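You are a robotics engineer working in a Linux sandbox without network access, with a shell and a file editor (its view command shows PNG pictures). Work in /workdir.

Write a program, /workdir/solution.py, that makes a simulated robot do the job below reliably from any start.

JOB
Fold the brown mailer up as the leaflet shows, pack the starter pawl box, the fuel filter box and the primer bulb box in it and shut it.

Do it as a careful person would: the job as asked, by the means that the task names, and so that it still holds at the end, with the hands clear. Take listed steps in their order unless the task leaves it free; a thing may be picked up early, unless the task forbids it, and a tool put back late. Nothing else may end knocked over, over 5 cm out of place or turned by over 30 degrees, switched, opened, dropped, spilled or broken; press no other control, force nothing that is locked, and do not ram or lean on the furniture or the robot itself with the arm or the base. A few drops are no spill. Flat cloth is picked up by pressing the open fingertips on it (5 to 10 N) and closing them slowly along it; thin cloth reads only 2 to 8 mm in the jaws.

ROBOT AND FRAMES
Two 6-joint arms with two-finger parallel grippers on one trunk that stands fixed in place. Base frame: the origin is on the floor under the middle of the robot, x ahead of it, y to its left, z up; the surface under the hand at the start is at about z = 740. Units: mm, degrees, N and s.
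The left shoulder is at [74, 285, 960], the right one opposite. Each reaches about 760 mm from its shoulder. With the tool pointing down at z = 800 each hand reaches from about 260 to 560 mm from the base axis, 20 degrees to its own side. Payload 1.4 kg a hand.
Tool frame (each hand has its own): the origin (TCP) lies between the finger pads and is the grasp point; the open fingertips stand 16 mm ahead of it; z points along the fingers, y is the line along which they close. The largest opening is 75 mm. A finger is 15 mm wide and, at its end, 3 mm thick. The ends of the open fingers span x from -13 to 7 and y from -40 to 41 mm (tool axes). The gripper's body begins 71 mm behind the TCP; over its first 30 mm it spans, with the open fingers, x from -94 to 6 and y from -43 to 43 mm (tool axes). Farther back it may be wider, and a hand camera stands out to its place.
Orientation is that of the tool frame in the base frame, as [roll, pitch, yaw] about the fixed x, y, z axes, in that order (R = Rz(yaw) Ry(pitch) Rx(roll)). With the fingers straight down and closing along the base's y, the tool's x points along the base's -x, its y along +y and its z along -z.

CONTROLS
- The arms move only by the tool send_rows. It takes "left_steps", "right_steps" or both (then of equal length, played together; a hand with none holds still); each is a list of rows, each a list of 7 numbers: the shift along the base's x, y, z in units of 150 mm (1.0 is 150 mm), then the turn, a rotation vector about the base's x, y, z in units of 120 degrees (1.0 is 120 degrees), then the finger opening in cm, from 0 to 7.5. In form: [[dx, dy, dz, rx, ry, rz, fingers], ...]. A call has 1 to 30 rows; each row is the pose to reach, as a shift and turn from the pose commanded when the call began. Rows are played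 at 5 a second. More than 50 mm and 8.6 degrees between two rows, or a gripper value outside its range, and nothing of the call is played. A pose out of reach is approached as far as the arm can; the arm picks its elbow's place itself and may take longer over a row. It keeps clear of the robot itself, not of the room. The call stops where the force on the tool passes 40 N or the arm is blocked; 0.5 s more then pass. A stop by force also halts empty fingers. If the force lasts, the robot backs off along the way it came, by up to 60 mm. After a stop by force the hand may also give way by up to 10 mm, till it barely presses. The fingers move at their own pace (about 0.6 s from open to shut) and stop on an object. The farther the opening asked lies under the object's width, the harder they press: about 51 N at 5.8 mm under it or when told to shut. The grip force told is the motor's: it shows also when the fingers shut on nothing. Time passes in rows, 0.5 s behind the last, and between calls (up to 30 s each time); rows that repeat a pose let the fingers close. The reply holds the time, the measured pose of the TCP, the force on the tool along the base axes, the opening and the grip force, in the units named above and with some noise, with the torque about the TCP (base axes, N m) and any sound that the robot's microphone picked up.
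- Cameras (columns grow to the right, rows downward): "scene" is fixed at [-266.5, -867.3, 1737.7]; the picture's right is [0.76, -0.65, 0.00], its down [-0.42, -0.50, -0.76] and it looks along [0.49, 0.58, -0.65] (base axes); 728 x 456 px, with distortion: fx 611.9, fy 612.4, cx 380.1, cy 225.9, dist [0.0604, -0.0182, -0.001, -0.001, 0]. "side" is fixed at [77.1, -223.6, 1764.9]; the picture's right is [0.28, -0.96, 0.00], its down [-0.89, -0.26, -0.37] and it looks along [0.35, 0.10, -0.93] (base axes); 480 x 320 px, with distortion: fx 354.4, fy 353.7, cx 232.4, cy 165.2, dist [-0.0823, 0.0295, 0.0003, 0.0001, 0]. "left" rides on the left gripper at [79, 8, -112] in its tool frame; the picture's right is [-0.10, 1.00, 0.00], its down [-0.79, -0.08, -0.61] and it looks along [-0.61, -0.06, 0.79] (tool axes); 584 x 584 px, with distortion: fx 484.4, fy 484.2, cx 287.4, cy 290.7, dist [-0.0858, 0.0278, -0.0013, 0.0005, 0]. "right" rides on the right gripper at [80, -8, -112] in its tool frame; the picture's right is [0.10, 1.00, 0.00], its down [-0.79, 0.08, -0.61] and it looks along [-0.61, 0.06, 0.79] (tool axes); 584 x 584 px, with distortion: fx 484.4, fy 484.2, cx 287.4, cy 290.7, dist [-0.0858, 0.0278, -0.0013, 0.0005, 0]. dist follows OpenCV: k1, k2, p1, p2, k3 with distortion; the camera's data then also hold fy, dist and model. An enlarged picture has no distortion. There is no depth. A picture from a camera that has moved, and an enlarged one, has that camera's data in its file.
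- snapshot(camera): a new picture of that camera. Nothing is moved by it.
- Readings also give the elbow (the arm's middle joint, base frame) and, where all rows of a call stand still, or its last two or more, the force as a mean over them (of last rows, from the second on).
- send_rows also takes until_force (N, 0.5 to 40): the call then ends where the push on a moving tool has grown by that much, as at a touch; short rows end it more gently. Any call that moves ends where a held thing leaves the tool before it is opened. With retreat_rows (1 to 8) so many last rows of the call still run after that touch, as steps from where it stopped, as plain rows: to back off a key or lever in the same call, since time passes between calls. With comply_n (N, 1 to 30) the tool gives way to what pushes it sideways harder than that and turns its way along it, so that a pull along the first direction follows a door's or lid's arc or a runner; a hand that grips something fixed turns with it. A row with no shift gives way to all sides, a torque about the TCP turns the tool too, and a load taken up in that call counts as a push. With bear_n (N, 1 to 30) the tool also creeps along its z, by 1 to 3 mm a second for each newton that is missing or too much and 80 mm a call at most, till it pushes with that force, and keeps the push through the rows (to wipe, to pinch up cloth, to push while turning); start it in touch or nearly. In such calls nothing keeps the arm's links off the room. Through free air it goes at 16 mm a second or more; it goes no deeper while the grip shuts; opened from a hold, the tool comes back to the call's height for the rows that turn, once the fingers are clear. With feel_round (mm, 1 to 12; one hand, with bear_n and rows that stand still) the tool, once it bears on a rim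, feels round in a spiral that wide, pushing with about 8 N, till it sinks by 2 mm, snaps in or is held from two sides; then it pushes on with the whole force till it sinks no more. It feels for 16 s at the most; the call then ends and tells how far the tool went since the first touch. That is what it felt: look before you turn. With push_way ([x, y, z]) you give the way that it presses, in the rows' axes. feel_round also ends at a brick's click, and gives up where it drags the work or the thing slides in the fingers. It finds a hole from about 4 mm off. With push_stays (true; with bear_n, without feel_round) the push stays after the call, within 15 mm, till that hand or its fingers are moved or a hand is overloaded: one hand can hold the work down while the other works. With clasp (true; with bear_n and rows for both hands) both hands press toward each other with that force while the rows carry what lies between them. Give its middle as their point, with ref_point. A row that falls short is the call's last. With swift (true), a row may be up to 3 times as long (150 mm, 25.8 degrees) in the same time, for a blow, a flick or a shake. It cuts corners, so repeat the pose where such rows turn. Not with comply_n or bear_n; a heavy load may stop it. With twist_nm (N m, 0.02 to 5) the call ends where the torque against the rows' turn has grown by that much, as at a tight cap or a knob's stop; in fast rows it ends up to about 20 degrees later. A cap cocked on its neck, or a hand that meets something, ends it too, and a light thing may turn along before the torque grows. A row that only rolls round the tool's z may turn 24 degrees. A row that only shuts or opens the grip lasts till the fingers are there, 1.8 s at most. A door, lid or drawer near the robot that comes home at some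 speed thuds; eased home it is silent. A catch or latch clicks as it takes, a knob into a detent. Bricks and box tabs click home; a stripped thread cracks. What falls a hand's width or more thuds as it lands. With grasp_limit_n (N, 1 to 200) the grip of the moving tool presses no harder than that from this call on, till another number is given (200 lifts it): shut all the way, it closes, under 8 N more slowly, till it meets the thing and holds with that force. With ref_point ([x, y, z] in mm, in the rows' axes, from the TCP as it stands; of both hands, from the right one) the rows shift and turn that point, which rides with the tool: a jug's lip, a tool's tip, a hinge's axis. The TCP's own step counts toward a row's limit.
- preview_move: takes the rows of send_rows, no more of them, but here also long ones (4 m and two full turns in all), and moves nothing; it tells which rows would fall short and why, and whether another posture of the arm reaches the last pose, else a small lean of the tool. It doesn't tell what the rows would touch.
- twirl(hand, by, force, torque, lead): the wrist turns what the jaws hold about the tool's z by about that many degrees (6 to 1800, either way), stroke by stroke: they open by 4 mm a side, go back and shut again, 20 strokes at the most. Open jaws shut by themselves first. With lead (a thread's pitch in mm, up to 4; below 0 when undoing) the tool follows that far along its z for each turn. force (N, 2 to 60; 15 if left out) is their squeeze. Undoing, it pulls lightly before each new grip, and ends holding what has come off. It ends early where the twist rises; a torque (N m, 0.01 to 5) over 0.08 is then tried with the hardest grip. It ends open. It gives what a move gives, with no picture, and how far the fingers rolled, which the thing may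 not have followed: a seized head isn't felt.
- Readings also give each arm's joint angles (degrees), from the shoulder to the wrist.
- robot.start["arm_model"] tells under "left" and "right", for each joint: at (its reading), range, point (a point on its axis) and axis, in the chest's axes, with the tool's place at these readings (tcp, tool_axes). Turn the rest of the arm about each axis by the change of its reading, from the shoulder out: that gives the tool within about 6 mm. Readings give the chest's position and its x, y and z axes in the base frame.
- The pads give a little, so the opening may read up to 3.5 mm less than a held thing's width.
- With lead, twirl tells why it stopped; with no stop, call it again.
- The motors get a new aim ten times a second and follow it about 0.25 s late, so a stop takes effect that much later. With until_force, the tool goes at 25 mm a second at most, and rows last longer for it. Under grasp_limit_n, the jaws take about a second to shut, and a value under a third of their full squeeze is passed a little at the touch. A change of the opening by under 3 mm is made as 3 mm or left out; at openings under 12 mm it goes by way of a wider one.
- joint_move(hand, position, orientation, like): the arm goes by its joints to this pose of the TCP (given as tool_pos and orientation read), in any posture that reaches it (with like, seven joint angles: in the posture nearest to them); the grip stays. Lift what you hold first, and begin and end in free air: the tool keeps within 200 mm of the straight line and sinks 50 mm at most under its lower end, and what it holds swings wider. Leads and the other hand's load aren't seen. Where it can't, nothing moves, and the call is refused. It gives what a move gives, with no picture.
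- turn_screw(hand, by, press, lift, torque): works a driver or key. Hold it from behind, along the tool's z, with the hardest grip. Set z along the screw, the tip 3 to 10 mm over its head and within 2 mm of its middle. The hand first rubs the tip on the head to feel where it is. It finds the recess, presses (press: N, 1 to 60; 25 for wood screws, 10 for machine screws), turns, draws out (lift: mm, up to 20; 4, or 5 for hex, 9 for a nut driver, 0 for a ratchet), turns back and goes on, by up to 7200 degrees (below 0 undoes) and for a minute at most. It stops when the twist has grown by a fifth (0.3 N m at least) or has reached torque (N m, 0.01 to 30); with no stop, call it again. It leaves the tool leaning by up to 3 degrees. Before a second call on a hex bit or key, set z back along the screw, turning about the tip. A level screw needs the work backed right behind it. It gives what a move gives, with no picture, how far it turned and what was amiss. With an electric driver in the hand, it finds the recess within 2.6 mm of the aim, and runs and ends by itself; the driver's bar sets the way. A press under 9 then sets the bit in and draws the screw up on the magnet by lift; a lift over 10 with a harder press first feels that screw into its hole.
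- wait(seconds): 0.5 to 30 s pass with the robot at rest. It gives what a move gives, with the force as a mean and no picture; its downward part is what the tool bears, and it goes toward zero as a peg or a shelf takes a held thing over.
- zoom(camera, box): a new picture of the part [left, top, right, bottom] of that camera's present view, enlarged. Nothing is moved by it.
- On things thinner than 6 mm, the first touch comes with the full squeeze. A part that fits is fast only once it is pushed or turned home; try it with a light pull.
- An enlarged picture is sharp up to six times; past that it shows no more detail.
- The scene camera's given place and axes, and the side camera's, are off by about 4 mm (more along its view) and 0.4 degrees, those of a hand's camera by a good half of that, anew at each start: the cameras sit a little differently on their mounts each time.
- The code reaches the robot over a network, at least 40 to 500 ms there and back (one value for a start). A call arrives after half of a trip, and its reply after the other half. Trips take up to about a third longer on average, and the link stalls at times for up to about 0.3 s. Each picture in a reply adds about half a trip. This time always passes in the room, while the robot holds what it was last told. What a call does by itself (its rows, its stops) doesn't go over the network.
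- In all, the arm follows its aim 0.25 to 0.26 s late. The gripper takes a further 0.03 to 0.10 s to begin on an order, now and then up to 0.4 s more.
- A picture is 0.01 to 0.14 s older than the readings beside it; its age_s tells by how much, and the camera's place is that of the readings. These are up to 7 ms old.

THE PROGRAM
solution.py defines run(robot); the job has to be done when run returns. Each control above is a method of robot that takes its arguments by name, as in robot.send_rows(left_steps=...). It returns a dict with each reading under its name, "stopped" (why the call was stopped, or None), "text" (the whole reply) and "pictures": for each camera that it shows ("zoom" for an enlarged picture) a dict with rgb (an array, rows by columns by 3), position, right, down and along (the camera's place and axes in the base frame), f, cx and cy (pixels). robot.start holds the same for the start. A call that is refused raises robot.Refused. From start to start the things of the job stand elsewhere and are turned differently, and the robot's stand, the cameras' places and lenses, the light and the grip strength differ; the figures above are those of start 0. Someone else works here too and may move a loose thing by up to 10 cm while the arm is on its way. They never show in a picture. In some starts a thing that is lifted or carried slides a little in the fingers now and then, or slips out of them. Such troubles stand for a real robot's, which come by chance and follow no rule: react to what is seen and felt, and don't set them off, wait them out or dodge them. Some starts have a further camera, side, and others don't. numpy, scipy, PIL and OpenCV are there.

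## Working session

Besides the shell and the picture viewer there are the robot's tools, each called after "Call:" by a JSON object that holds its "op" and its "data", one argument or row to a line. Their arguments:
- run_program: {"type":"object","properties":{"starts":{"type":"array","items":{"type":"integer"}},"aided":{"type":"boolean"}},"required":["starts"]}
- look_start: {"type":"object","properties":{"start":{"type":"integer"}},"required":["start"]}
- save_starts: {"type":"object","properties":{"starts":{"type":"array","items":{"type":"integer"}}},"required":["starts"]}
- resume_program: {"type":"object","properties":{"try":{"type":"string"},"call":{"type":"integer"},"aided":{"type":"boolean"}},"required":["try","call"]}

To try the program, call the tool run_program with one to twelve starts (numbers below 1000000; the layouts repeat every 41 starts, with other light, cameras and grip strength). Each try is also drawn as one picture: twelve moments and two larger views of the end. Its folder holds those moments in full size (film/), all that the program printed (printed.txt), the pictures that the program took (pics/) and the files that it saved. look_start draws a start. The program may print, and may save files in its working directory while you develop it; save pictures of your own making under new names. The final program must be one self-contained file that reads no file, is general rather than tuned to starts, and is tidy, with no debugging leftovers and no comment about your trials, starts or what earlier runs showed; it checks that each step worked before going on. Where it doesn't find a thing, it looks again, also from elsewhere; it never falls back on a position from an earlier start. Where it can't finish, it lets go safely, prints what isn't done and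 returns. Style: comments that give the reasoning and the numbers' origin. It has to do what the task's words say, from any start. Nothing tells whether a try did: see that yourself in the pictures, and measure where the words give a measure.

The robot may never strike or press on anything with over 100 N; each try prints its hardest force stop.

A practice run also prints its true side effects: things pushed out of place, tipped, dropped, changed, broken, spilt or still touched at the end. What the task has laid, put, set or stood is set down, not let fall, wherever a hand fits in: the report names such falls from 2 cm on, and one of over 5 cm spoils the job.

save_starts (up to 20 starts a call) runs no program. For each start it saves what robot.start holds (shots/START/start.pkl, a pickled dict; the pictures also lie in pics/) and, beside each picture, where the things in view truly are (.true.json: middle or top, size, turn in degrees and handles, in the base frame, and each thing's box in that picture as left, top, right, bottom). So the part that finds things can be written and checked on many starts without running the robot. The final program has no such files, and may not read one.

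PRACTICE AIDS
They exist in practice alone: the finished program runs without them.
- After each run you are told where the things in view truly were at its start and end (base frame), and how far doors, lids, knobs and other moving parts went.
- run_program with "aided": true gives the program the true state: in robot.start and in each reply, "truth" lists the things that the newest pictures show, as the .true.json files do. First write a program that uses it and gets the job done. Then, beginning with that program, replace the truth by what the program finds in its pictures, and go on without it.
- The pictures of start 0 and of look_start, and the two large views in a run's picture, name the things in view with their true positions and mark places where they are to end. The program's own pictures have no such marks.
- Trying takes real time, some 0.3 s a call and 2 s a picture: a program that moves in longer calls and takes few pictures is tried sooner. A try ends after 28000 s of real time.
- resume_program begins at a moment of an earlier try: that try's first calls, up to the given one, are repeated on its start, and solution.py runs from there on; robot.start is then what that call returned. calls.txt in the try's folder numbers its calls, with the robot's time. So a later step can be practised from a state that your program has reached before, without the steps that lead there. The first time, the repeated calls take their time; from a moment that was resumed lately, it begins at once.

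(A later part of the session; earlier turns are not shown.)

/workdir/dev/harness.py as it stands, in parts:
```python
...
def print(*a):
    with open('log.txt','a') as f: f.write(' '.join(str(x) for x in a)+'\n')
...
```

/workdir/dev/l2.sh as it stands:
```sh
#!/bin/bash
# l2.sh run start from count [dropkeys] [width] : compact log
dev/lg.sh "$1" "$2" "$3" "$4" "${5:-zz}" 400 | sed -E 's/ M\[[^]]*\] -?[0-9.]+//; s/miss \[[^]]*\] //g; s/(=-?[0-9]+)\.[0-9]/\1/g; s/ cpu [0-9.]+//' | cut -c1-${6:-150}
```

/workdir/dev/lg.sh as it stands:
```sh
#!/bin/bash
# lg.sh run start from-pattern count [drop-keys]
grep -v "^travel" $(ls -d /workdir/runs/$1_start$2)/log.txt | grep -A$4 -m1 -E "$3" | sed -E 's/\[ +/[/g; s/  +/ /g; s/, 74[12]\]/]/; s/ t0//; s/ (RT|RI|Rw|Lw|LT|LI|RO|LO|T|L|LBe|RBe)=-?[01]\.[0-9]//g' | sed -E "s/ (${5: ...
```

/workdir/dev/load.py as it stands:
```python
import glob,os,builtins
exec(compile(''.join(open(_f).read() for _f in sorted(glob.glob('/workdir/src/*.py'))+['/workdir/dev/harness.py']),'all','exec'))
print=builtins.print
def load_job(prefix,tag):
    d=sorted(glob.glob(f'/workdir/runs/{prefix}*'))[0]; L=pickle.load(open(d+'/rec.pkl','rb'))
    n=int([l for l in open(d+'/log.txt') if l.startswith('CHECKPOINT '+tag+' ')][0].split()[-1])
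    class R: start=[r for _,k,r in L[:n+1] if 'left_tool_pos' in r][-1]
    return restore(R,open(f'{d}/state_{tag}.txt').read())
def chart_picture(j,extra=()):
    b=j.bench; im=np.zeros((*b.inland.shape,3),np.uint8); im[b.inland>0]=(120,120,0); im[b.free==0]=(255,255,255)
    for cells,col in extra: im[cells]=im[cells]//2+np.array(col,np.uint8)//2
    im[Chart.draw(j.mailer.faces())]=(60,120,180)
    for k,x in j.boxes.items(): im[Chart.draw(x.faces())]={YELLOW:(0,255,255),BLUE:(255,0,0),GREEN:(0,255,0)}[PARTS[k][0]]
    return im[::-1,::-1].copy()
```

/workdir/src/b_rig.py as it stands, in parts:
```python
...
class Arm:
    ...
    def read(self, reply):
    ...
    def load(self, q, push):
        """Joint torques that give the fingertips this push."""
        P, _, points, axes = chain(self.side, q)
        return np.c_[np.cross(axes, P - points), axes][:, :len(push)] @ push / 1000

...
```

Call:
{"op": "run_program", "data": {
  "starts": [42,43,45,46,47,49,51,52],
  "aided": true
}}

```text
start 42: the program ran to its end; ended at 1027 s after 565 calls; force stops 0; side effects: order front is still touched; picture: runs/087_start42/film.png
truly, at the start (base frame, mm): brown mailer middle [434.0, -120.0, 741.0], turned -112.0 degrees; starter pawl box middle [461.0, 239.0, 751.0], turned -129.0 degrees; brown mailer inside top [438.0, -122.0, 743.0], turned -112.0 degrees; fuel filter box middle [360.0, 203.0, 752.0], turned -105.0 degrees; primer bulb box middle [481.0, -471.0, 750.0], turned 18.0 degrees; brown mailer left front ear middle [398.0, 23.0, 741.0], turned to -0.0 degrees (shut 90.0, open 0.0); brown mailer front wall middle [353.0, -88.0, 741.0], turned to 0.0 degrees (shut 90.0, open 0.0); brown mailer right front ear middle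 [309.0, -200.0, 741.0], turned to -0.0 degrees (shut 90.0, open 0.0); brown mailer right outer wall middle [386.0, -241.0, 741.0], turned to -0.0 degrees (shut 90.0, open 0.0); brown mailer right wall top middle [373.0, -273.0, 741.0], turned to 0.0 degrees (shut 90.0, open 0.0); brown mailer left outer wall middle [482.0, 1.0, 741.0], turned to -0.0 degrees (shut 90.0, open 0.0); brown mailer right inner wall middle [361.0, -305.0, 741.0], turned to 0.0 degrees (shut 90.0, open 0.0); brown mailer left wall top middle [495.0, 33.0, 741.0], turned to 0.0 degrees (shut 90.0, open 0.0); brown mailer left inner wall middle [508.0, 65.0, 741.0], turned to 0.0 degrees (shut 90.0, open 0.0); brown mailer right back ear middle [470.0, -264.0, 741.0], turned to 0.0 degrees (shut 90.0, open 0.0); brown mailer back wall middle [516.0, -153.0, 741.0], turned to -0.0 degrees (shut 90.0, open 0.0)
truly, at the end (base frame, mm): brown mailer middle [398.0, -4.0, 741.0], turned -90.0 degrees; starter pawl box middle [405.0, 52.0, 754.0], turned 180.0 degrees; brown mailer inside top [402.0, -4.0, 743.0], turned -90.0 degrees; fuel filter box middle [405.0, 6.0, 755.0], turned 0.0 degrees; primer bulb box middle [407.0, -52.0, 753.0], turned 1.0 degrees; brown mailer right front ear middle [367.0, -99.0, 772.0], turned to 89.5 degrees (shut 90.0, open 0.0); brown mailer right wall top middle [399.0, -99.0, 804.0], turned to 93.2 degrees (shut 90.0, open 0.0); brown mailer right inner wall middle [399.0, -95.0, 773.0], turned to 86.1 degrees (shut 90.0, open 0.0); brown mailer tuck flap middle [428.0, -3.0, 929.0], turned to 57.5 degrees (shut 90.0, open 0.0); brown mailer front wall middle [341.0, -4.0, 773.0], turned to 89.8 degrees (shut 90.0, open 0.0); brown mailer right outer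 wall middle [399.0, -102.0, 773.0], turned to 89.6 degrees (shut 90.0, open 0.0); brown mailer right back ear middle [430.0, -98.0, 772.0], turned to 89.5 degrees (shut 90.0, open 0.0); brown mailer right lid wing middle [430.0, -92.0, 859.0], turned to 87.1 degrees (shut 90.0, open 0.0); brown mailer left lid wing middle [429.0, 84.0, 859.0], turned to 89.4 degrees (shut 90.0, open 0.0); brown mailer back wall middle [454.0, -3.0, 773.0], turned to 90.1 degrees (shut 90.0, open 0.0); brown mailer lid middle [453.0, -3.0, 859.0], turned to 1.3 degrees (shut 90.0, open 0.0)
truly, parts that move: brown mailer left front ear turns from 90 (shut) to 0 (open) degrees: -0 at the start, -38.9 to 165.7 on the way, 89.5 at the end; brown mailer front wall turns from 90 (shut) to 0 (open) degrees: 0 at the start, 0 to 151.2 on the way, 89.8 at the end; brown mailer right front ear turns from 90 (shut) to 0 (open) degrees: -0 at the start, -38.9 to 167.8 on the way, 89.5 at the end; brown mailer right outer wall turns from 90 (shut) to 0 (open) degrees: -0 at the start, -0.2 to 90.6 on the way, 89.6 at the end; brown mailer right wall top turns from 90 (shut) to 0 (open) degrees: 0 at the start, 0 to 98.1 on the way, 93.2 at the end; brown mailer left outer wall turns from 90 (shut) to 0 (open) degrees: -0 at the start, -0 to 90.4 on the way, 89.6 at the end; brown mailer right inner wall turns from 90 (shut) to 0 (open) degrees: 0 at the start, 0 to 109.7 on the way, 86.1 at the end; brown mailer left wall top turns from 90 (shut) to 0 (open) degrees: 0 at the start, 0 to 99.4 on the way, 92.8 at the end

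start 43: the program ran to its end; ended at 1005 s after 547 calls; force stops 0; side effects: order front is still touched; picture: runs/087_start43/film.png
truly, at the start (base frame, mm): brown mailer middle [376.0, -56.0, 741.0], turned 164.0 degrees; starter pawl box middle [261.0, 216.0, 751.0], turned 105.0 degrees; brown mailer inside top [375.0, -60.0, 743.0], turned 164.0 degrees; fuel filter box middle [390.0, 234.0, 752.0], turned -103.0 degrees; primer bulb box middle [212.0, -384.0, 750.0], turned -133.0 degrees; brown mailer back wall middle [352.0, -141.0, 741.0], turned to -0.0 degrees (shut 90.0, open 0.0); brown mailer lid middle [328.0, -224.0, 741.0], turned to -0.0 degrees (shut 90.0, open 0.0); brown mailer left back ear middle [467.0, -173.0, 741.0], turned to 0.0 degrees (shut 90.0, open 0.0); brown mailer left lid wing middle [434.0, -255.0, 741.0], turned to 0.0 degrees (shut 90.0, open 0.0); brown mailer right front ear middle [285.0, 60.0, 741.0], turned to -0.0 degrees (shut 90.0, open 0.0); brown mailer right back ear middle [237.0, -106.0, 741.0], turned to 0.0 degrees (shut 90.0, open 0.0); brown mailer right lid wing middle [222.0, -194.0, 741.0], turned to 0.0 degrees (shut 90.0, open 0.0); brown mailer tuck flap middle [305.0, -303.0, 741.0], turned to -0.0 degrees (shut 90.0, open 0.0); brown mailer front wall middle [400.0, 28.0, 741.0], turned to 0.0 degrees (shut 90.0, open 0.0); brown mailer left outer wall middle [501.0, -92.0, 741.0], turned to -0.0 degrees (shut 90.0, open 0.0); brown mailer right outer wall middle [251.0, -20.0, 741.0], turned to -0.0 degrees (shut 90.0, open 0.0)
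truly, at the end (base frame, mm): brown mailer middle [419.0, -5.0, 741.0], turned -91.0 degrees; starter pawl box middle [427.0, 51.0, 754.0], turned 179.0 degrees; brown mailer inside top [423.0, -5.0, 743.0], turned -91.0 degrees; fuel filter box middle [430.0, 4.0, 755.0], turned -1.0 degrees; primer bulb box middle [424.0, -54.0, 753.0], turned -180.0 degrees; brown mailer right front ear middle [386.0, -99.0, 771.0], turned to 89.5 degrees (shut 90.0, open 0.0); brown mailer right wall top middle [417.0, -100.0, 804.0], turned to 91.0 degrees (shut 90.0, open 0.0); brown mailer right inner wall middle [418.0, -96.0, 773.0], turned to 88.3 degrees (shut 90.0, open 0.0); brown mailer right outer wall middle [417.0, -103.0, 773.0], turned to 89.6 degrees (shut 90.0, open 0.0); brown mailer front wall middle [363.0, -4.0, 773.0], turned to 90.3 degrees (shut 90.0, open 0.0); brown mailer tuck flap middle [448.0, -5.0, 929.0], turned to 57.0 degrees (shut 90.0, open 0.0); brown mailer right back ear middle [449.0, -100.0, 772.0], turned to 89.5 degrees (shut 90.0, open 0.0); brown mailer right lid wing middle [449.0, -92.0, 859.0], turned to 89.3 degrees (shut 90.0, open 0.0); brown mailer left lid wing middle [452.0, 82.0, 859.0], turned to 90.1 degrees (shut 90.0, open 0.0); brown mailer back wall middle [476.0, -6.0, 773.0], turned to 90.2 degrees (shut 90.0, open 0.0); brown mailer lid middle [474.0, -6.0, 859.0], turned to 1.8 degrees (shut 90.0, open 0.0)
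truly, parts that move: brown mailer back wall turns from 90 (shut) to 0 (open) degrees: -0 at the start, -0 to 145.4 on the way, 90.2 at the end; brown mailer lid turns from 90 (shut) to 0 (open) degrees: -0 at the start, -14.6 to 21.4 on the way, 1.8 at the end; brown mailer left back ear turns from 90 (shut) to 0 (open) degrees: 0 at the start, -21.3 to 153.2 on the way, 89.5 at the end; brown mailer left lid wing turns from 90 (shut) to 0 (open) degrees: 0 at the start, 0 to 166.6 on the way, 90.1 at the end; brown mailer right front ear turns from 90 (shut) to 0 (open) degrees: -0 at the start, -28.3 to 165.2 on the way, 89.5 at the end; brown mailer right back ear turns from 90 (shut) to 0 (open) degrees: 0 at the start, -21.3 to 149.7 on the way, 89.5 at the end; brown mailer right lid wing turns from 90 (shut) to 0 (open) degrees: 0 at the start, 0 to 166.4 on the way, 89.3 at the end; brown mailer tuck flap turns from 90 (shut) to 0 (open) degrees: -0 at the start, -1.4 to 107.3 on the way, 57 at the end

start 45: the program ran to its end; ended at 939 s after 536 calls; force stops 0; side effects: none; picture: runs/087_start45/film.png
truly, at the start (base frame, mm): brown mailer middle [269.0, -171.0, 741.0], turned -102.0 degrees; starter pawl box middle [410.0, 63.0, 751.0], turned -111.0 degrees; brown mailer inside top [273.0, -172.0, 743.0], turned -102.0 degrees; fuel filter box middle [283.0, 246.0, 752.0], turned 57.0 degrees; primer bulb box middle [463.0, -578.0, 750.0], turned 18.0 degrees; brown mailer right back ear middle [328.0, -307.0, 741.0], turned to 0.0 degrees (shut 90.0, open 0.0); brown mailer right lid wing middle [416.0, -316.0, 741.0], turned to 0.0 degrees (shut 90.0, open 0.0); brown mailer right outer wall middle [241.0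, -298.0, 741.0], turned to -0.0 degrees (shut 90.0, open 0.0); brown mailer right wall top middle [234.0, -332.0, 741.0], turned to 0.0 degrees (shut 90.0, open 0.0); brown mailer right inner wall middle [227.0, -366.0, 741.0], turned to 0.0 degrees (shut 90.0, open 0.0); brown mailer back wall middle [355.0, -190.0, 741.0], turned to -0.0 degrees (shut 90.0, open 0.0); brown mailer lid middle [439.0, -208.0, 741.0], turned to -0.0 degrees (shut 90.0, open 0.0); brown mailer right front ear middle [159.0, -270.0, 741.0], turned to -0.0 degrees (shut 90.0, open 0.0); brown mailer tuck flap middle [520.0, -226.0, 741.0], turned to -0.0 degrees (shut 90.0, open 0.0); brown mailer front wall middle [183.0, -153.0, 741.0], turned to 0.0 degrees (shut 90.0, open 0.0); brown mailer left lid wing middle [463.0, -100.0, 741.0], turned to 0.0 degrees (shut 90.0, open 0.0)
truly, at the end (base frame, mm): brown mailer middle [386.0, -5.0, 741.0], turned -91.0 degrees; starter pawl box middle [396.0, 51.0, 754.0], turned -2.0 degrees; brown mailer inside top [390.0, -5.0, 743.0], turned -91.0 degrees; fuel filter box middle [393.0, 4.0, 755.0], turned 0.0 degrees; primer bulb box middle [390.0, -58.0, 753.0], turned 0.0 degrees; brown mailer right wall top middle [384.0, -100.0, 805.0], turned to 87.1 degrees (shut 90.0, open 0.0); brown mailer left wall top middle [388.0, 90.0, 804.0], turned to 93.0 degrees (shut 90.0, open 0.0); brown mailer right lid wing middle [386.0, -92.0, 779.0], turned to 89.1 degrees (shut 90.0, open 0.0); brown mailer right outer wall middle [384.0, -103.0, 773.0], turned to 89.6 degrees (shut 90.0, open 0.0); brown mailer right inner wall middle [385.0, -96.0, 774.0], turned to 92.2 degrees (shut 90.0, open 0.0); brown mailer right front ear middle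 [353.0, -99.0, 772.0], turned to 89.5 degrees (shut 90.0, open 0.0); brown mailer left lid wing middle [389.0, 82.0, 779.0], turned to 89.0 degrees (shut 90.0, open 0.0); brown mailer left outer wall middle [389.0, 94.0, 773.0], turned to 89.6 degrees (shut 90.0, open 0.0); brown mailer left front ear middle [357.0, 91.0, 772.0], turned to 89.5 degrees (shut 90.0, open 0.0); brown mailer right back ear middle [415.0, -101.0, 771.0], turned to 89.5 degrees (shut 90.0, open 0.0); brown mailer left inner wall middle [388.0, 86.0, 773.0], turned to 86.3 degrees (shut 90.0, open 0.0)
truly, parts that move: brown mailer right back ear turns from 90 (shut) to 0 (open) degrees: 0 at the start, -21.4 to 150.4 on the way, 89.5 at the end; brown mailer right lid wing turns from 90 (shut) to 0 (open) degrees: 0 at the start, -0.1 to 165.5 on the way, 89.1 at the end; brown mailer right outer wall turns from 90 (shut) to 0 (open) degrees: -0 at the start, -0 to 90.6 on the way, 89.6 at the end; brown mailer right wall top turns from 90 (shut) to 0 (open) degrees: 0 at the start, 0 to 93.3 on the way, 87.1 at the end; brown mailer right inner wall turns from 90 (shut) to 0 (open) degrees: 0 at the start, 0 to 110.1 on the way, 92.2 at the end; brown mailer back wall turns from 90 (shut) to 0 (open) degrees: -0 at the start, -0 to 145.5 on the way, 90.9 at the end; brown mailer lid turns from 90 (shut) to 0 (open) degrees: -0 at the start, -15.5 to 91.5 on the way, 91.5 at the end; brown mailer right front ear turns from 90 (shut) to 0 (open) degrees: -0 at the start, -31.7 to 168.1 on the way, 89.5 at the end

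start 46: the program ran to its end; ended at 293 s after 145 calls; force stops 0; side effects: order is still touched; picture: runs/087_start46/film.png
truly, at the start (base frame, mm): brown mailer middle [361.0, -79.0, 741.0], turned -127.0 degrees; starter pawl box middle [651.0, 85.0, 751.0], turned -15.0 degrees; brown mailer inside top [364.0, -82.0, 743.0], turned -127.0 degrees; fuel filter box middle [286.0, 221.0, 752.0], turned -111.0 degrees; primer bulb box middle [522.0, -359.0, 750.0], turned 24.0 degrees; brown mailer right back ear middle [357.0, -227.0, 741.0], turned to 0.0 degrees (shut 90.0, open 0.0); brown mailer left front ear middle [365.0, 69.0, 741.0], turned to -0.0 degrees (shut 90.0, open 0.0); brown mailer back wall middle [431.0, -133.0, 741.0], turned to -0.0 degrees (shut 90.0, open 0.0); brown mailer right outer wall middle [282.0, -183.0, 741.0], turned to -0.0 degrees (shut 90.0, open 0.0); brown mailer right lid wing middle [433.0, -273.0, 741.0], turned to 0.0 degrees (shut 90.0, open 0.0); brown mailer right wall top middle [261.0, -210.0, 741.0], turned to 0.0 degrees (shut 90.0, open 0.0); brown mailer front wall middle [291.0, -26.0, 741.0], turned to 0.0 degrees (shut 90.0, open 0.0); brown mailer lid middle [500.0, -185.0, 741.0], turned to -0.0 degrees (shut 90.0, open 0.0); brown mailer left outer wall middle [440.0, 24.0, 741.0], turned to -0.0 degrees (shut 90.0, open 0.0); brown mailer left wall top middle [461.0, 52.0, 741.0], turned to 0.0 degrees (shut 90.0, open 0.0); brown mailer right inner wall middle [240.0, -238.0, 741.0], turned to 0.0 degrees (shut 90.0, open 0.0)
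truly, at the end (base frame, mm): brown mailer middle [372.0, -2.0, 741.0], turned -177.0 degrees; starter pawl box middle [653.0, 167.0, 751.0], turned -52.0 degrees; brown mailer inside top [372.0, -6.0, 743.0], turned -177.0 degrees; fuel filter box middle [388.0, 361.0, 752.0], turned -9.0 degrees; primer bulb box middle [522.0, -359.0, 750.0], turned 24.0 degrees; brown mailer front wall middle [367.0, 85.0, 742.0], turned to 0.9 degrees (shut 90.0, open 0.0); brown mailer back wall middle [376.0, -90.0, 742.0], turned to 0.0 degrees (shut 90.0, open 0.0); brown mailer left front ear middle [487.0, 90.0, 742.0], turned to 0.0 degrees (shut 90.0, open 0.0); brown mailer left outer wall middle [502.0, 4.0, 742.0], turned to 0.1 degrees (shut 90.0, open 0.0); brown mailer left back ear middle [496.0, -83.0, 742.0], turned to 0.1 degrees (shut 90.0, open 0.0); brown mailer right front ear middle [248.0, 78.0, 742.0], turned to 0.1 degrees (shut 90.0, open 0.0); brown mailer left wall top middle [536.0, 6.0, 742.0], turned to -0.1 degrees (shut 90.0, open 0.0); brown mailer lid middle [380.0, -177.0, 742.0], turned to -0.0 degrees (shut 90.0, open 0.0); brown mailer right outer wall middle [242.0, -9.0, 742.0], turned to 0.4 degrees (shut 90.0, open 0.0); brown mailer right back ear middle [256.0, -95.0, 742.0], turned to 0.1 degrees (shut 90.0, open 0.0); brown mailer left lid wing middle [490.0, -171.0, 742.0], turned to 0.1 degrees (shut 90.0, open 0.0)
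truly, parts that move: brown mailer right back ear turns from 90 (shut) to 0 (open) degrees: 0 at the start, 0 to 0.1 on the way, 0.1 at the end; brown mailer left front ear turns from 90 (shut) to 0 (open) degrees: -0 at the start, -0 to 0.1 on the way, 0 at the end; brown mailer back wall turns from 90 (shut) to 0 (open) degrees: -0 at the start, -0 to -0 on the way, 0 at the end; brown mailer right outer wall turns from 90 (shut) to 0 (open) degrees: -0 at the start, -0 to 0.4 on the way, 0.4 at the end; brown mailer right lid wing turns from 90 (shut) to 0 (open) degrees: 0 at the start, 0 to 0.1 on the way, 0.1 at the end; brown mailer right wall top turns from 90 (shut) to 0 (open) degrees: 0 at the start, 0 to 0 on the way, -0 at the end; brown mailer front wall turns from 90 (shut) to 0 (open) degrees: 0 at the start, 0 to 1 on the way, 0.9 at the end; brown mailer lid turns from 90 (shut) to 0 (open) degrees: -0 at the start, -0 to -0 on the way, -0 at the end

start 47: the program ran to its end; ended at 439 s after 216 calls; force stops 0; side effects: order front is still touched; order back is still touched; order lid is still touched; picture: runs/087_start47/film.png
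truly, at the start (base frame, mm): brown mailer middle [401.0, -264.0, 741.0], turned 46.0 degrees; starter pawl box middle [326.0, 58.0, 751.0], turned -97.0 degrees; brown mailer inside top [398.0, -261.0, 743.0], turned 46.0 degrees; fuel filter box middle [486.0, 42.0, 752.0], turned -88.0 degrees; primer bulb box middle [4.0, -571.0, 750.0], turned 76.0 degrees; brown mailer tuck flap middle [215.0, -87.0, 741.0], turned to -0.0 degrees (shut 90.0, open 0.0); brown mailer right lid wing middle [350.0, -64.0, 741.0], turned to 0.0 degrees (shut 90.0, open 0.0); brown mailer lid middle [275.0, -144.0, 741.0], turned to -0.0 degrees (shut 90.0, open 0.0); brown mailer right back ear middle [421.0, -118.0, 741.0], turned to 0.0 degrees (shut 90.0, open 0.0); brown mailer left wall top middle [287.0, -384.0, 741.0], turned to 0.0 degrees (shut 90.0, open 0.0); brown mailer left outer wall middle [311.0, -358.0, 741.0], turned to -0.0 degrees (shut 90.0, open 0.0); brown mailer left inner wall middle [264.0, -408.0, 741.0], turned to 0.0 degrees (shut 90.0, open 0.0); brown mailer back wall middle [337.0, -203.0, 741.0], turned to -0.0 degrees (shut 90.0, open 0.0); brown mailer left back ear middle [255.0, -291.0, 741.0], turned to 0.0 degrees (shut 90.0, open 0.0); brown mailer left lid wing middle [198.0, -223.0, 741.0], turned to 0.0 degrees (shut 90.0, open 0.0); brown mailer left front ear middle [381.0, -411.0, 741.0], turned to -0.0 degrees (shut 90.0, open 0.0)
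truly, at the end (base frame, mm): brown mailer middle [396.0, 60.0, 741.0], turned 163.0 degrees; starter pawl box middle [646.0, 174.0, 751.0], turned -52.0 degrees; brown mailer inside top [394.0, 56.0, 743.0], turned 163.0 degrees; fuel filter box middle [656.0, -236.0, 752.0], turned -154.0 degrees; primer bulb box middle [4.0, -571.0, 750.0], turned 76.0 degrees; brown mailer front wall middle [404.0, 89.0, 758.0], turned to 148.9 degrees (shut 90.0, open 0.0); brown mailer back wall middle [387.0, 32.0, 758.0], turned to 148.1 degrees (shut 90.0, open 0.0); brown mailer lid middle [408.0, 102.0, 804.0], turned to -0.7 degrees (shut 90.0, open 0.0); brown mailer left back ear middle [497.0, -9.0, 767.0], turned to -27.8 degrees (shut 90.0, open 0.0); brown mailer left lid wing middle [514.0, 70.0, 805.0], turned to -1.3 degrees (shut 90.0, open 0.0); brown mailer left front ear middle [518.0, 62.0, 768.0], turned to -29.2 degrees (shut 90.0, open 0.0); brown mailer tuck flap middle [428.0, 168.0, 850.0], turned to -1.3 degrees (shut 90.0, open 0.0); brown mailer left outer wall middle [520.0, 23.0, 741.0], turned to 0.0 degrees (shut 90.0, open 0.0); brown mailer right lid wing middle [302.0, 133.0, 805.0], turned to -1.3 degrees (shut 90.0, open 0.0); brown mailer right front ear middle [294.0, 129.0, 768.0], turned to -29.3 degrees (shut 90.0, open 0.0); brown mailer right back ear middle [273.0, 58.0, 767.0], turned to -27.8 degrees (shut 90.0, open 0.0)
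truly, parts that move: brown mailer tuck flap turns from 90 (shut) to 0 (open) degrees: -0 at the start, -1.4 to 6.1 on the way, -1.3 at the end; brown mailer right lid wing turns from 90 (shut) to 0 (open) degrees: 0 at the start, -1.3 to 0.1 on the way, -1.3 at the end; brown mailer lid turns from 90 (shut) to 0 (open) degrees: -0 at the start, -9.2 to 21.2 on the way, -0.7 at the end; brown mailer right back ear turns from 90 (shut) to 0 (open) degrees: 0 at the start, -28.3 to 0 on the way, -27.8 at the end; brown mailer left wall top turns from 90 (shut) to 0 (open) degrees: 0 at the start, 0 to 0.2 on the way, 0.2 at the end; brown mailer left outer wall turns from 90 (shut) to 0 (open) degrees: -0 at the start, -0 to 0.1 on the way, 0 at the end; brown mailer left inner wall turns from 90 (shut) to 0 (open) degrees: 0 at the start, 0 to 0 on the way, -0 at the end; brown mailer back wall turns from 90 (shut) to 0 (open) degrees: -0 at the start, -0 to 148.3 on the way, 148.1 at the end

start 49: the program ran to its end; ended at 423 s after 211 calls; force stops 0; side effects: order front is still touched; order back is still touched; order lid is still touched; picture: runs/087_start49/film.png
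truly, at the start (base frame, mm): brown mailer middle [503.0, -150.0, 741.0], turned 73.0 degrees; starter pawl box middle [501.0, 184.0, 751.0], turned -128.0 degrees; brown mailer inside top [500.0, -148.0, 743.0], turned 73.0 degrees; fuel filter box middle [410.0, 218.0, 752.0], turned -85.0 degrees; primer bulb box middle [381.0, -434.0, 750.0], turned -176.0 degrees; brown mailer left back ear middle [386.0, -239.0, 741.0], turned to 0.0 degrees (shut 90.0, open 0.0); brown mailer left wall top middle [455.0, -307.0, 741.0], turned to 0.0 degrees (shut 90.0, open 0.0); brown mailer left lid wing middle [304.0, -204.0, 741.0], turned to 0.0 degrees (shut 90.0, open 0.0); brown mailer left inner wall middle [445.0, -340.0, 741.0], turned to 0.0 degrees (shut 90.0, open 0.0); brown mailer left outer wall middle [465.0, -274.0, 741.0], turned to -0.0 degrees (shut 90.0, open 0.0); brown mailer right lid wing middle [369.0, 7.0, 741.0], turned to 0.0 degrees (shut 90.0, open 0.0); brown mailer tuck flap middle [258.0, -74.0, 741.0], turned to -0.0 degrees (shut 90.0, open 0.0); brown mailer lid middle [337.0, -99.0, 741.0], turned to -0.0 degrees (shut 90.0, open 0.0); brown mailer back wall middle [419.0, -124.0, 741.0], turned to -0.0 degrees (shut 90.0, open 0.0); brown mailer left front ear middle [551.0, -290.0, 741.0], turned to -0.0 degrees (shut 90.0, open 0.0); brown mailer right back ear middle [456.0, -9.0, 741.0], turned to 0.0 degrees (shut 90.0, open 0.0)
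truly, at the end (base frame, mm): brown mailer middle [385.0, -63.0, 741.0], turned 13.0 degrees; starter pawl box middle [639.0, 183.0, 751.0], turned 148.0 degrees; brown mailer inside top [385.0, -59.0, 743.0], turned 13.0 degrees; fuel filter box middle [556.0, 359.0, 752.0], turned -34.0 degrees; primer bulb box middle [381.0, -434.0, 750.0], turned -176.0 degrees; brown mailer front wall middle [392.0, -92.0, 757.0], turned to 149.8 degrees (shut 90.0, open 0.0); brown mailer back wall middle [379.0, -34.0, 759.0], turned to 147.2 degrees (shut 90.0, open 0.0); brown mailer lid middle [395.0, -105.0, 806.0], turned to -0.6 degrees (shut 90.0, open 0.0); brown mailer right back ear middle [491.0, -1.0, 767.0], turned to -26.6 degrees (shut 90.0, open 0.0); brown mailer right front ear middle [507.0, -74.0, 769.0], turned to -33.5 degrees (shut 90.0, open 0.0); brown mailer right lid wing middle [502.0, -80.0, 806.0], turned to -0.2 degrees (shut 90.0, open 0.0); brown mailer tuck flap middle [410.0, -172.0, 852.0], turned to -1.2 degrees (shut 90.0, open 0.0); brown mailer right outer wall middle [512.0, -34.0, 741.0], turned to 0.0 degrees (shut 90.0, open 0.0); brown mailer left lid wing middle [288.0, -129.0, 806.0], turned to -0.2 degrees (shut 90.0, open 0.0); brown mailer left front ear middle [281.0, -126.0, 769.0], turned to -33.4 degrees (shut 90.0, open 0.0); brown mailer left back ear middle [263.0, -53.0, 767.0], turned to -26.6 degrees (shut 90.0, open 0.0)
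truly, parts that move: brown mailer left back ear turns from 90 (shut) to 0 (open) degrees: 0 at the start, -26.6 to 0 on the way, -26.6 at the end; brown mailer left wall top turns from 90 (shut) to 0 (open) degrees: 0 at the start, 0 to 0 on the way, -0 at the end; brown mailer left lid wing turns from 90 (shut) to 0 (open) degrees: 0 at the start, -0.2 to 0.1 on the way, -0.2 at the end; brown mailer left inner wall turns from 90 (shut) to 0 (open) degrees: 0 at the start, 0 to 0 on the way, 0 at the end; brown mailer left outer wall turns from 90 (shut) to 0 (open) degrees: -0 at the start, -0 to -0 on the way, -0 at the end; brown mailer right lid wing turns from 90 (shut) to 0 (open) degrees: 0 at the start, -0.2 to 0 on the way, -0.2 at the end; brown mailer tuck flap turns from 90 (shut) to 0 (open) degrees: -0 at the start, -1.4 to 5.7 on the way, -1.2 at the end; brown mailer lid turns from 90 (shut) to 0 (open) degrees: -0 at the start, -5.3 to 20.4 on the way, -0.6 at the end

start 51: the program ran to its end; ended at 429 s after 230 calls; force stops 0; side effects: order front is still touched; order back is still touched; order lid is still touched; picture: runs/087_start51/film.png
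truly, at the start (base frame, mm): brown mailer middle [510.0, 74.0, 741.0], turned 70.0 degrees; starter pawl box middle [399.0, 372.0, 751.0], turned -46.0 degrees; brown mailer inside top [507.0, 76.0, 743.0], turned 70.0 degrees; fuel filter box middle [286.0, 340.0, 752.0], turned -58.0 degrees; primer bulb box middle [257.0, -258.0, 750.0], turned -77.0 degrees; brown mailer right lid wing middle [383.0, 237.0, 741.0], turned to 0.0 degrees (shut 90.0, open 0.0); brown mailer tuck flap middle [268.0, 161.0, 741.0], turned to -0.0 degrees (shut 90.0, open 0.0); brown mailer lid middle [346.0, 133.0, 741.0], turned to -0.0 degrees (shut 90.0, open 0.0); brown mailer right back ear middle [469.0, 217.0, 741.0], turned to 0.0 degrees (shut 90.0, open 0.0); brown mailer back wall middle [427.0, 104.0, 741.0], turned to -0.0 degrees (shut 90.0, open 0.0); brown mailer left lid wing middle [309.0, 30.0, 741.0], turned to 0.0 degrees (shut 90.0, open 0.0); brown mailer left back ear middle [388.0, -9.0, 741.0], turned to 0.0 degrees (shut 90.0, open 0.0); brown mailer right outer wall middle [554.0, 197.0, 741.0], turned to -0.0 degrees (shut 90.0, open 0.0); brown mailer right wall top middle [566.0, 230.0, 741.0], turned to 0.0 degrees (shut 90.0, open 0.0); brown mailer left inner wall middle [443.0, -113.0, 741.0], turned to 0.0 degrees (shut 90.0, open 0.0); brown mailer right inner wall middle [578.0, 262.0, 741.0], turned to 0.0 degrees (shut 90.0, open 0.0)
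truly, at the end (base frame, mm): brown mailer middle [404.0, -55.0, 741.0], turned 16.0 degrees; starter pawl box middle [361.0, 477.0, 751.0], turned -10.0 degrees; brown mailer inside top [403.0, -51.0, 743.0], turned 16.0 degrees; fuel filter box middle [549.0, 406.0, 752.0], turned -27.0 degrees; primer bulb box middle [374.0, -367.0, 750.0], turned 8.0 degrees; brown mailer front wall middle [412.0, -83.0, 758.0], turned to 148.8 degrees (shut 90.0, open 0.0); brown mailer back wall middle [395.0, -26.0, 758.0], turned to 148.0 degrees (shut 90.0, open 0.0); brown mailer lid middle [416.0, -96.0, 806.0], turned to -1.9 degrees (shut 90.0, open 0.0); brown mailer right back ear middle [506.0, 14.0, 767.0], turned to -27.8 degrees (shut 90.0, open 0.0); brown mailer right lid wing middle [522.0, -65.0, 806.0], turned to -0.1 degrees (shut 90.0, open 0.0); brown mailer right front ear middle [526.0, -58.0, 768.0], turned to -29.0 degrees (shut 90.0, open 0.0); brown mailer tuck flap middle [435.0, -161.0, 852.0], turned to -1.2 degrees (shut 90.0, open 0.0); brown mailer right outer wall middle [528.0, -18.0, 741.0], turned to 0.0 degrees (shut 90.0, open 0.0); brown mailer left lid wing middle [310.0, -127.0, 806.0], turned to -0.2 degrees (shut 90.0, open 0.0); brown mailer left front ear middle [302.0, -123.0, 767.0], turned to -28.9 degrees (shut 90.0, open 0.0); brown mailer left back ear middle [281.0, -52.0, 767.0], turned to -27.8 degrees (shut 90.0, open 0.0)
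truly, parts that move: brown mailer right lid wing turns from 90 (shut) to 0 (open) degrees: 0 at the start, -0.1 to 0 on the way, -0.1 at the end; brown mailer tuck flap turns from 90 (shut) to 0 (open) degrees: -0 at the start, -1.4 to 5.9 on the way, -1.2 at the end; brown mailer lid turns from 90 (shut) to 0 (open) degrees: -0 at the start, -4.2 to 20.4 on the way, -1.9 at the end; brown mailer right back ear turns from 90 (shut) to 0 (open) degrees: 0 at the start, -27.8 to 0 on the way, -27.8 at the end; brown mailer back wall turns from 90 (shut) to 0 (open) degrees: -0 at the start, -0 to 148 on the way, 148 at the end; brown mailer left lid wing turns from 90 (shut) to 0 (open) degrees: 0 at the start, -0.2 to 0.1 on the way, -0.2 at the end; brown mailer left back ear turns from 90 (shut) to 0 (open) degrees: 0 at the start, -27.8 to 0.1 on the way, -27.8 at the end; brown mailer right outer wall turns from 90 (shut) to 0 (open) degrees: -0 at the start, -0 to 0.1 on the way, 0 at the end

start 52: the program ran to its end; ended at 1127 s after 530 calls; force stops 0; side effects: none; picture: runs/087_start52/film.png
truly, at the start (base frame, mm): brown mailer middle [428.0, -149.0, 741.0], turned -49.0 degrees; starter pawl box middle [504.0, 232.0, 751.0], turned -22.0 degrees; brown mailer inside top [431.0, -146.0, 743.0], turned -49.0 degrees; fuel filter box middle [690.0, 108.0, 752.0], turned 56.0 degrees; primer bulb box middle [656.0, -369.0, 750.0], turned 124.0 degrees; brown mailer front wall middle [362.0, -206.0, 741.0], turned to 0.0 degrees (shut 90.0, open 0.0); brown mailer left front ear middle [284.0, -115.0, 741.0], turned to -0.0 degrees (shut 90.0, open 0.0); brown mailer right front ear middle [441.0, -296.0, 741.0],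 turned to -0.0 degrees (shut 90.0, open 0.0); brown mailer left outer wall middle [343.0, -50.0, 741.0], turned to -0.0 degrees (shut 90.0, open 0.0); brown mailer right outer wall middle [513.0, -247.0, 741.0], turned to -0.0 degrees (shut 90.0, open 0.0); brown mailer left wall top middle [320.0, -24.0, 741.0], turned to 0.0 degrees (shut 90.0, open 0.0); brown mailer right wall top middle [536.0, -273.0, 741.0], turned to 0.0 degrees (shut 90.0, open 0.0); brown mailer back wall middle [495.0, -91.0, 741.0], turned to -0.0 degrees (shut 90.0, open 0.0); brown mailer left inner wall middle [298.0, 2.0, 741.0], turned to 0.0 degrees (shut 90.0, open 0.0); brown mailer right inner wall middle [558.0, -299.0, 741.0], turned to 0.0 degrees (shut 90.0, open 0.0); brown mailer left back ear middle [415.0, -1.0, 741.0], turned to 0.0 degrees (shut 90.0, open 0.0)
truly, at the end (base frame, mm): brown mailer middle [409.0, 5.0, 741.0], turned -87.0 degrees; starter pawl box middle [415.0, 62.0, 754.0], turned 2.0 degrees; brown mailer inside top [413.0, 5.0, 743.0], turned -87.0 degrees; fuel filter box middle [413.0, 13.0, 755.0], turned 3.0 degrees; primer bulb box middle [418.0, -48.0, 753.0], turned -175.0 degrees; brown mailer left wall top middle [405.0, 100.0, 804.0], turned to 93.6 degrees (shut 90.0, open 0.0); brown mailer right wall top middle [414.0, -90.0, 804.0], turned to 92.4 degrees (shut 90.0, open 0.0); brown mailer left lid wing middle [407.0, 92.0, 779.0], turned to 89.0 degrees (shut 90.0, open 0.0); brown mailer left outer wall middle [405.0, 103.0, 773.0], turned to 89.6 degrees (shut 90.0, open 0.0); brown mailer left front ear middle [373.0, 99.0, 772.0], turned to 89.5 degrees (shut 90.0, open 0.0); brown mailer right lid wing middle [414.0, -82.0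, 779.0], turned to 89.0 degrees (shut 90.0, open 0.0); brown mailer right outer wall middle [414.0, -94.0, 773.0], turned to 89.6 degrees (shut 90.0, open 0.0); brown mailer right front ear middle [382.0, -92.0, 772.0], turned to 89.5 degrees (shut 90.0, open 0.0); brown mailer left inner wall middle [405.0, 96.0, 773.0], turned to 85.7 degrees (shut 90.0, open 0.0); brown mailer right inner wall middle [413.0, -86.0, 773.0], turned to 87.0 degrees (shut 90.0, open 0.0); brown mailer left back ear middle [436.0, 101.0, 771.0], turned to 89.5 degrees (shut 90.0, open 0.0)
truly, parts that move: brown mailer front wall turns from 90 (shut) to 0 (open) degrees: 0 at the start, 0 to 146.8 on the way, 89.4 at the end; brown mailer left front ear turns from 90 (shut) to 0 (open) degrees: -0 at the start, -24.2 to 166.8 on the way, 89.5 at the end; brown mailer right front ear turns from 90 (shut) to 0 (open) degrees: -0 at the start, -24.2 to 166.7 on the way, 89.5 at the end; brown mailer left outer wall turns from 90 (shut) to 0 (open) degrees: -0 at the start, -0 to 90.4 on the way, 89.6 at the end; brown mailer right outer wall turns from 90 (shut) to 0 (open) degrees: -0 at the start, -0 to 90.6 on the way, 89.6 at the end; brown mailer left wall top turns from 90 (shut) to 0 (open) degrees: 0 at the start, 0 to 99.1 on the way, 93.6 at the end; brown mailer right wall top turns from 90 (shut) to 0 (open) degrees: 0 at the start, 0 to 98.1 on the way, 92.4 at the end; brown mailer back wall turns from 90 (shut) to 0 (open) degrees: -0 at the start, -0 to 146.9 on the way, 91 at the end
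```

```bash
cd /workdir; for s in 42 43 45 46 47 49 51 52; do echo "== $s"; grep -E "^(While|FAILED|DONE|slipped)|Error|Trouble" runs/087_start$s/log.txt | cut -c1-230; done
```

```text
== 42
While folding in the left ears: the frontearL flap stands at -0 degrees.
While folding the right side wall: a move was stopped: out of reach.
While shutting the lid: the left hand cannot reach [470.  -5. 962.].
While shutting the lid: the left hand cannot reach [472.  -5. 962.].
While shutting the lid: the left hand cannot reach [474.  -5. 962.].
FAILED 11 shutting the lid
== 43
While folding in the left ears: the frontearL flap stands at 1 degrees.
While folding in the right ears: the frontearR flap stands at 18 degrees.
While shutting the lid: the left hand cannot reach [476.  -3. 962.].
While shutting the lid: the left hand cannot reach [480.  -3. 962.].
While shutting the lid: the left hand cannot reach [478.  -1. 962.].
FAILED 11 shutting the lid
== 45
While folding in the left ears: the frontearL flap stands at -0 degrees.
DONE 938.9
== 46
While raising the front and back walls: a move was stopped: stopped in row 1 (left hand): the arm was blocked (hand on something outside); the commanded pose is now the measured one.
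While raising the front and back walls: a move was stopped: stopped in row 3 (left hand): the arm was blocked (hand on something outside); the commanded pose is now the measured one.
While raising the front and back walls: a move was stopped: stopped in row 3 (left hand): the arm was blocked (hand on something outside); the commanded pose is now the measured one.
FAILED 1 raising the front and back walls
== 47
While raising the front and back walls: the left hand cannot reach [449. 150. 794.].
While raising the front and back walls: the left hand cannot reach [440. 153. 794.].
While raising the front and back walls: the left hand cannot reach [442. 152. 789.].
FAILED 1 raising the front and back walls
== 49
While raising the front and back walls: the right hand cannot reach [ 442. -181.  798.].
While raising the front and back walls: the right hand cannot reach [ 434. -186.  798.].
While raising the front and back walls: the right hand cannot reach [ 435. -201.  796.].
FAILED 1 raising the front and back walls
== 51
While raising the front and back walls: the right hand cannot reach [ 453. -130.  791.].
While raising the front and back walls: the right hand cannot reach [ 449. -150.  794.].
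While raising the front and back walls: the right hand cannot reach [ 453. -149.  789.].
FAILED 1 raising the front and back walls
== 52
While folding in the left ears: the frontearL flap stands at 19 degrees.
While folding in the right ears: the frontearR flap stands at 35 degrees.
DONE 1125.9
```

```bash
cd /workdir; dev/l2.sh 087 46 "^STAGE 1" 80 "zz" 170 | grep -B9 -m1 "^While" | cut -c1-170; echo; for s in 42 43 45 52; do grep -B1 -A1 "^While folding in" runs/087_start$s/log.txt | grep OBS | sed -E 's/.*fit/fit/; s/cpu [0-9.]+//'; done; dev/l2.sh 087 42 "^STAGE 4" 60 "LFe|LBe|L|Lw|Rw|T|RFe|RBe" | grep -B5 -m1 "^While"; python3 - <<'EOF'
import pickle
for s,key in ((42,'out of reach'),(46,'blocked')):
    L=pickle.load(open(f'runs/087_start{s}/rec.pkl','rb'))
    for i,(n,k,r) in enumerate(L):
        if key in r['text']: print(s,i,n,r['text'][:420].replace('\n',' | ')); break
EOF
```

```text
down l [-374.9 85.2 6.1] F[-0. 0.7 -1.5] o25 
drag [[-75, -100], [50, 100]] 11/11 l [-73.7 -100.5 4.3] F[0.6 1.4 -8.8] o4 r [50.5 100.3 5.1] F[-0.3 -0.1 -7.5] o4 
dragged l [-217. -48.9 3.3] F[-1.4 4.5 -8.1] o4 r [18. -49.9 4.5] F[-0.3 -0.9 -0.1] o4 
OBS 87 [355.2 6.6 -170.4] moved [-14.8 -23.4 16.6] err [-8.8 2.6 0.6] fit 0.007
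drag [[-25, -100], [0, 150]] 4/4 l [-23.3 -100.2 4.8] F[-0.7 1.3 -8.7] o4 r [-0.7 149.3 5.3] F[-0.3 -0.4 -8.3] o4 
dragged l [-84.6 -110.9 4.6] F[-1.8 0.3 -6.8] o4 r [16.2 128.2 5.3] F[2. -3.6 -7.9] o4 
OBS 96 [356.7 21.4 -176.5] moved [-13.3 -8.6 10.5] err [-8.3 3.4 0.5] fit 0.006
edge l [-26.4 -85.3 2.8] F[0.1 14.4 -5. ] o72 
crack 5 2 r65.5 l [-26.9 -86. 4.9] F[0.3 14.2 2.4] o72 F=1
While raising the front and back walls: a move was stopped: stopped in row 1 (left hand): the arm was blocked (hand on something outside); the commanded pose is now the m

fit 0.014  front 90/nan back 69/nan lid 1/nan backearL 87/87 frontearL -0/95
fit 0.013  front 90/nan back 69/nan lid 2/nan backearL 88/87 frontearL 61/95
fit 0.014  front 90/nan back 71/nan lid 2/nan backearL 88/87 frontearL 1/97
fit 0.013  front 90/nan back 71/nan lid 1/nan backearL 89/87 frontearL 60/97
fit 0.011  front 89/nan back 70/nan lid 1/nan backearR 87/86 frontearR 18/95 frontearL 60/97
fit 0.011  front 89/nan back 70/nan lid 2/nan backearR 86/86 frontearR 60/95 frontearL 60/97
fit 0.034  front 90/nan back 71/nan lid -1/nan backearL 89/87 frontearL -0/96
fit 0.033  front 90/nan back 71/nan lid -0/nan backearL 88/87 frontearL 60/96
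fit 0.010  front 88/nan back 72/nan lid -2/nan backearL 88/88 frontearL 19/96
fit 0.009  front 88/nan back 72/nan lid -2/nan backearL 88/88 frontearL 60/96
fit 0.005  front 88/nan back 69/nan lid -1/nan backearR 89/88 frontearR 35/96 frontearL 60/96
fit 0.006  front 88/nan back 69/nan lid -1/nan backearR 91/88 frontearR 60/96 frontearL 60/96
roll 150 r [81. -28.1 66.7] F[-2.5 0.3 -3. ] o58 F=90 RO=90 RT=55 RI=12
roll 180 r [75.5 -27.5 49.3] F[-0.9 -0.2 -2.1] o58 F=90 RO=90 RT=85 RI=11
roll 205 r [76.7 -27.3 42.2] F[-0.1 0.1 -2.4] o49 F=90 RO=90 RT=94 RI=21
roll 230 r [81.7 -26.2 34.4] F[0.5 0.1 -1.2] o36 F=90 RO=90 RT=97 RI=42
roll 255 r [89.3 -25.3 30.5] F[1.9 0.5 -0.5] o22 F=90 RO=89 RT=98 RI=61
While folding the right side wall: a move was stopped: out of reach.
42 314 send_rows clock: 590.0 | left_tool_pos: [337.3, 80.7, 786.4] | left_orientation: [-177.0, 12.5, 89.3] | left_ft_force: [-0.5, 2.9, 17.9] | left_wrist_torque: [-0.54, -0.06, -0.03] | left_opening: 2.3 | left_grip_force: 49.9 | left_joint angles: [38.3, 31.5, 0.0, 109.8, 33.5, 78.2, -52.2] | left_elbow: [183.9, 201.9, 1184.9] | right_tool_pos: [363.6, -79.4, 777.3] | right_orientation: [-179.0, 21.8, -179.6] | right_ft_force: [-1.2, -0.8, 1.0] | right_
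46 108 send_rows clock: 219.9 | left_tool_pos: [384.8, 91.3, 770.5] | left_orientation: [-172.9, 3.4, -177.3] | left_ft_force: [0.1, 0.6, -1.2] | left_wrist_torque: [0.06, 0.07, -0.05] | left_opening: 70.7 | left_grip_force: 0.0 | left_joint angles: [27.6, 40.6, 0.0, 99.4, 33.5, 85.6, 30.3] | left_elbow: [230.1, 211.1, 1160.0] | right_tool_pos: [396.2, -2.7, 760.0] | right_orientation: [136.0, -15.0, 178.7] | right_ft_force: [1.0, -0.1, 0.4] | right_wrist_t
```

```bash
cd /workdir; python3 - <<'EOF'
import pickle,numpy as np
exec(open('dev/load.py').read())
np.set_printoptions(precision=1,suppress=True)
L=pickle.load(open('runs/087_start42/rec.pkl','rb')); print([l for l in L[314][2]['text'].split('\n') if 'reach' in l])
L=pickle.load(open('runs/087_start46/rec.pkl','rb'))
for i in (106,107,108):
    n,k,r=L[i]; print(i,{a:np.round(np.array(b)*[150,150,150,120,120,120,1],1).tolist() for a,b in k.items() if 'steps' in a}, r['left_tool_pos'],r['left_ft_force'],r['left_joint angles'])
EOF
grep -E "^(While|edge|crack|OBS)" runs/087_start46/log.txt | tail -16 | sed -E 's/\[ +/[/g; s/  +/ /g' | cut -c1-130
```

```text
['right hand out of reach, approached as far as the arm can: row 2 (row 2: the arm would meet the other arm; short by 10.0 mm and 2.0 degrees)']
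106 {'left_steps': [[-6.6, 3.6, -9.3, 0.6, 1.0, -0.2, 7.0], [-8.1, 5.0, -14.9, 1.0, 1.3, -0.2, 7.0], [-9.6, 6.4, -20.4, 1.4, 1.5, -0.2, 7.0], [-5.1, -12.8, -14.7, -1.5, 0.7, -0.6, 7.0], [-1.0, -27.3, -11.4, -4.3, -0.2, -0.8, 7.0], [2.8, -41.9, -7.4, -7.2, -1.0, -1.1, 7.0], [6.2, -56.4, -2.9, -10.1, -1.8, -1.5, 7.0], [9.3, -70.8, 2.3, -13.0, -2.5, -2.0, 7.0], [12.0, -85.2, 8.1, -15.9, -3.2, -2.5, 7.0], [14.3, -99.4, 14.5, -18.8, -3.9, -3.1, 7.0], [14.3, -99.4, 14.5, -18.8, -3.9, -3.1, 7.0]]} [388.8, 85.1, 761.5] [-2.7, 15.9, 4.7] [27.4, 41.9, 0.0, 99.7, 30.5, 84.3, 31.4]
107 {'left_steps': [[5.5, -5.1, 18.7, -1.6, -1.6, -0.1, 7.0], [7.2, -7.9, 26.8, -2.4, -2.1, -0.3, 7.0], [8.8, -10.6, 34.9, -3.2, -2.5, -0.4, 7.0]]} [389.7, 84.8, 765.0] [-2.0, 16.1, -2.0] [27.4, 41.5, 0.0, 99.4, 31.1, 84.3, 31.4]
108 {'left_steps': [[0.4, -3.8, 9.1, -0.9, -0.3, -0.2, 7.0]]} [384.8, 91.3, 770.5] [0.1, 0.6, -1.2] [27.6, 40.6, 0.0, 99.4, 33.5, 85.6, 30.3]
OBS 87 t0 [355.2 6.6 -170.4] moved [-14.8 -23.4 16.6] err [-8.8 2.6 0.6] fit 0.007 cpu 0.1
OBS 96 t0 [356.7 21.4 -176.5] moved [-13.3 -8.6 10.5] err [-8.3 3.4 0.5] fit 0.006 cpu 0.1
edge l [-26.4 -85.3 2.8] miss [1.6 -0.7 0.3] F[0.1 14.4 -5. ] o72 M[365, 19, 741] -177.0 t0 
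crack 5 2 r65.5 l [-26.9 -86. 4.9] miss [1.1 -1.6 -3.6] F[0.3 14.2 2.4] o72 M[365, 19, 741] -177.0 t0 F=1.0
While raising the front and back walls: a move was stopped: stopped in row 1 (left hand): the arm was blocked (hand on something o
OBS 116 t0 [357.5 15.6 -176.7] moved [0.8 -5.9 -0.1] err [-9.5 3.6 0.3] fit 0.005 cpu 0.2 front 2/0 back 2/0 lid -3/0
edge l [-22.9 -85.7 2.7] miss [5.1 -1.1 0.3] F[-0.4 14.3 -5.6] o72 M[367, 13, 741] -177.0 t0 
While raising the front and back walls: a move was stopped: stopped in row 3 (left hand): the arm was blocked (hand on something o
OBS 132 t0 [360.1 8.4 -176.8] moved [2.6 -7.1 -0.1] err [-8.9 3.4 0.2] fit 0.005 cpu 0.2 front 2/1 back 1/0 lid -2/-0
edge l [-22.7 -85.9 2.6] miss [5.3 -1.3 0.2] F[-0.1 13.9 -3. ] o72 M[369, 5, 741] -177.0 t0 F=0.9
While raising the front and back walls: a move was stopped: stopped in row 3 (left hand): the arm was blocked (hand on something o
```

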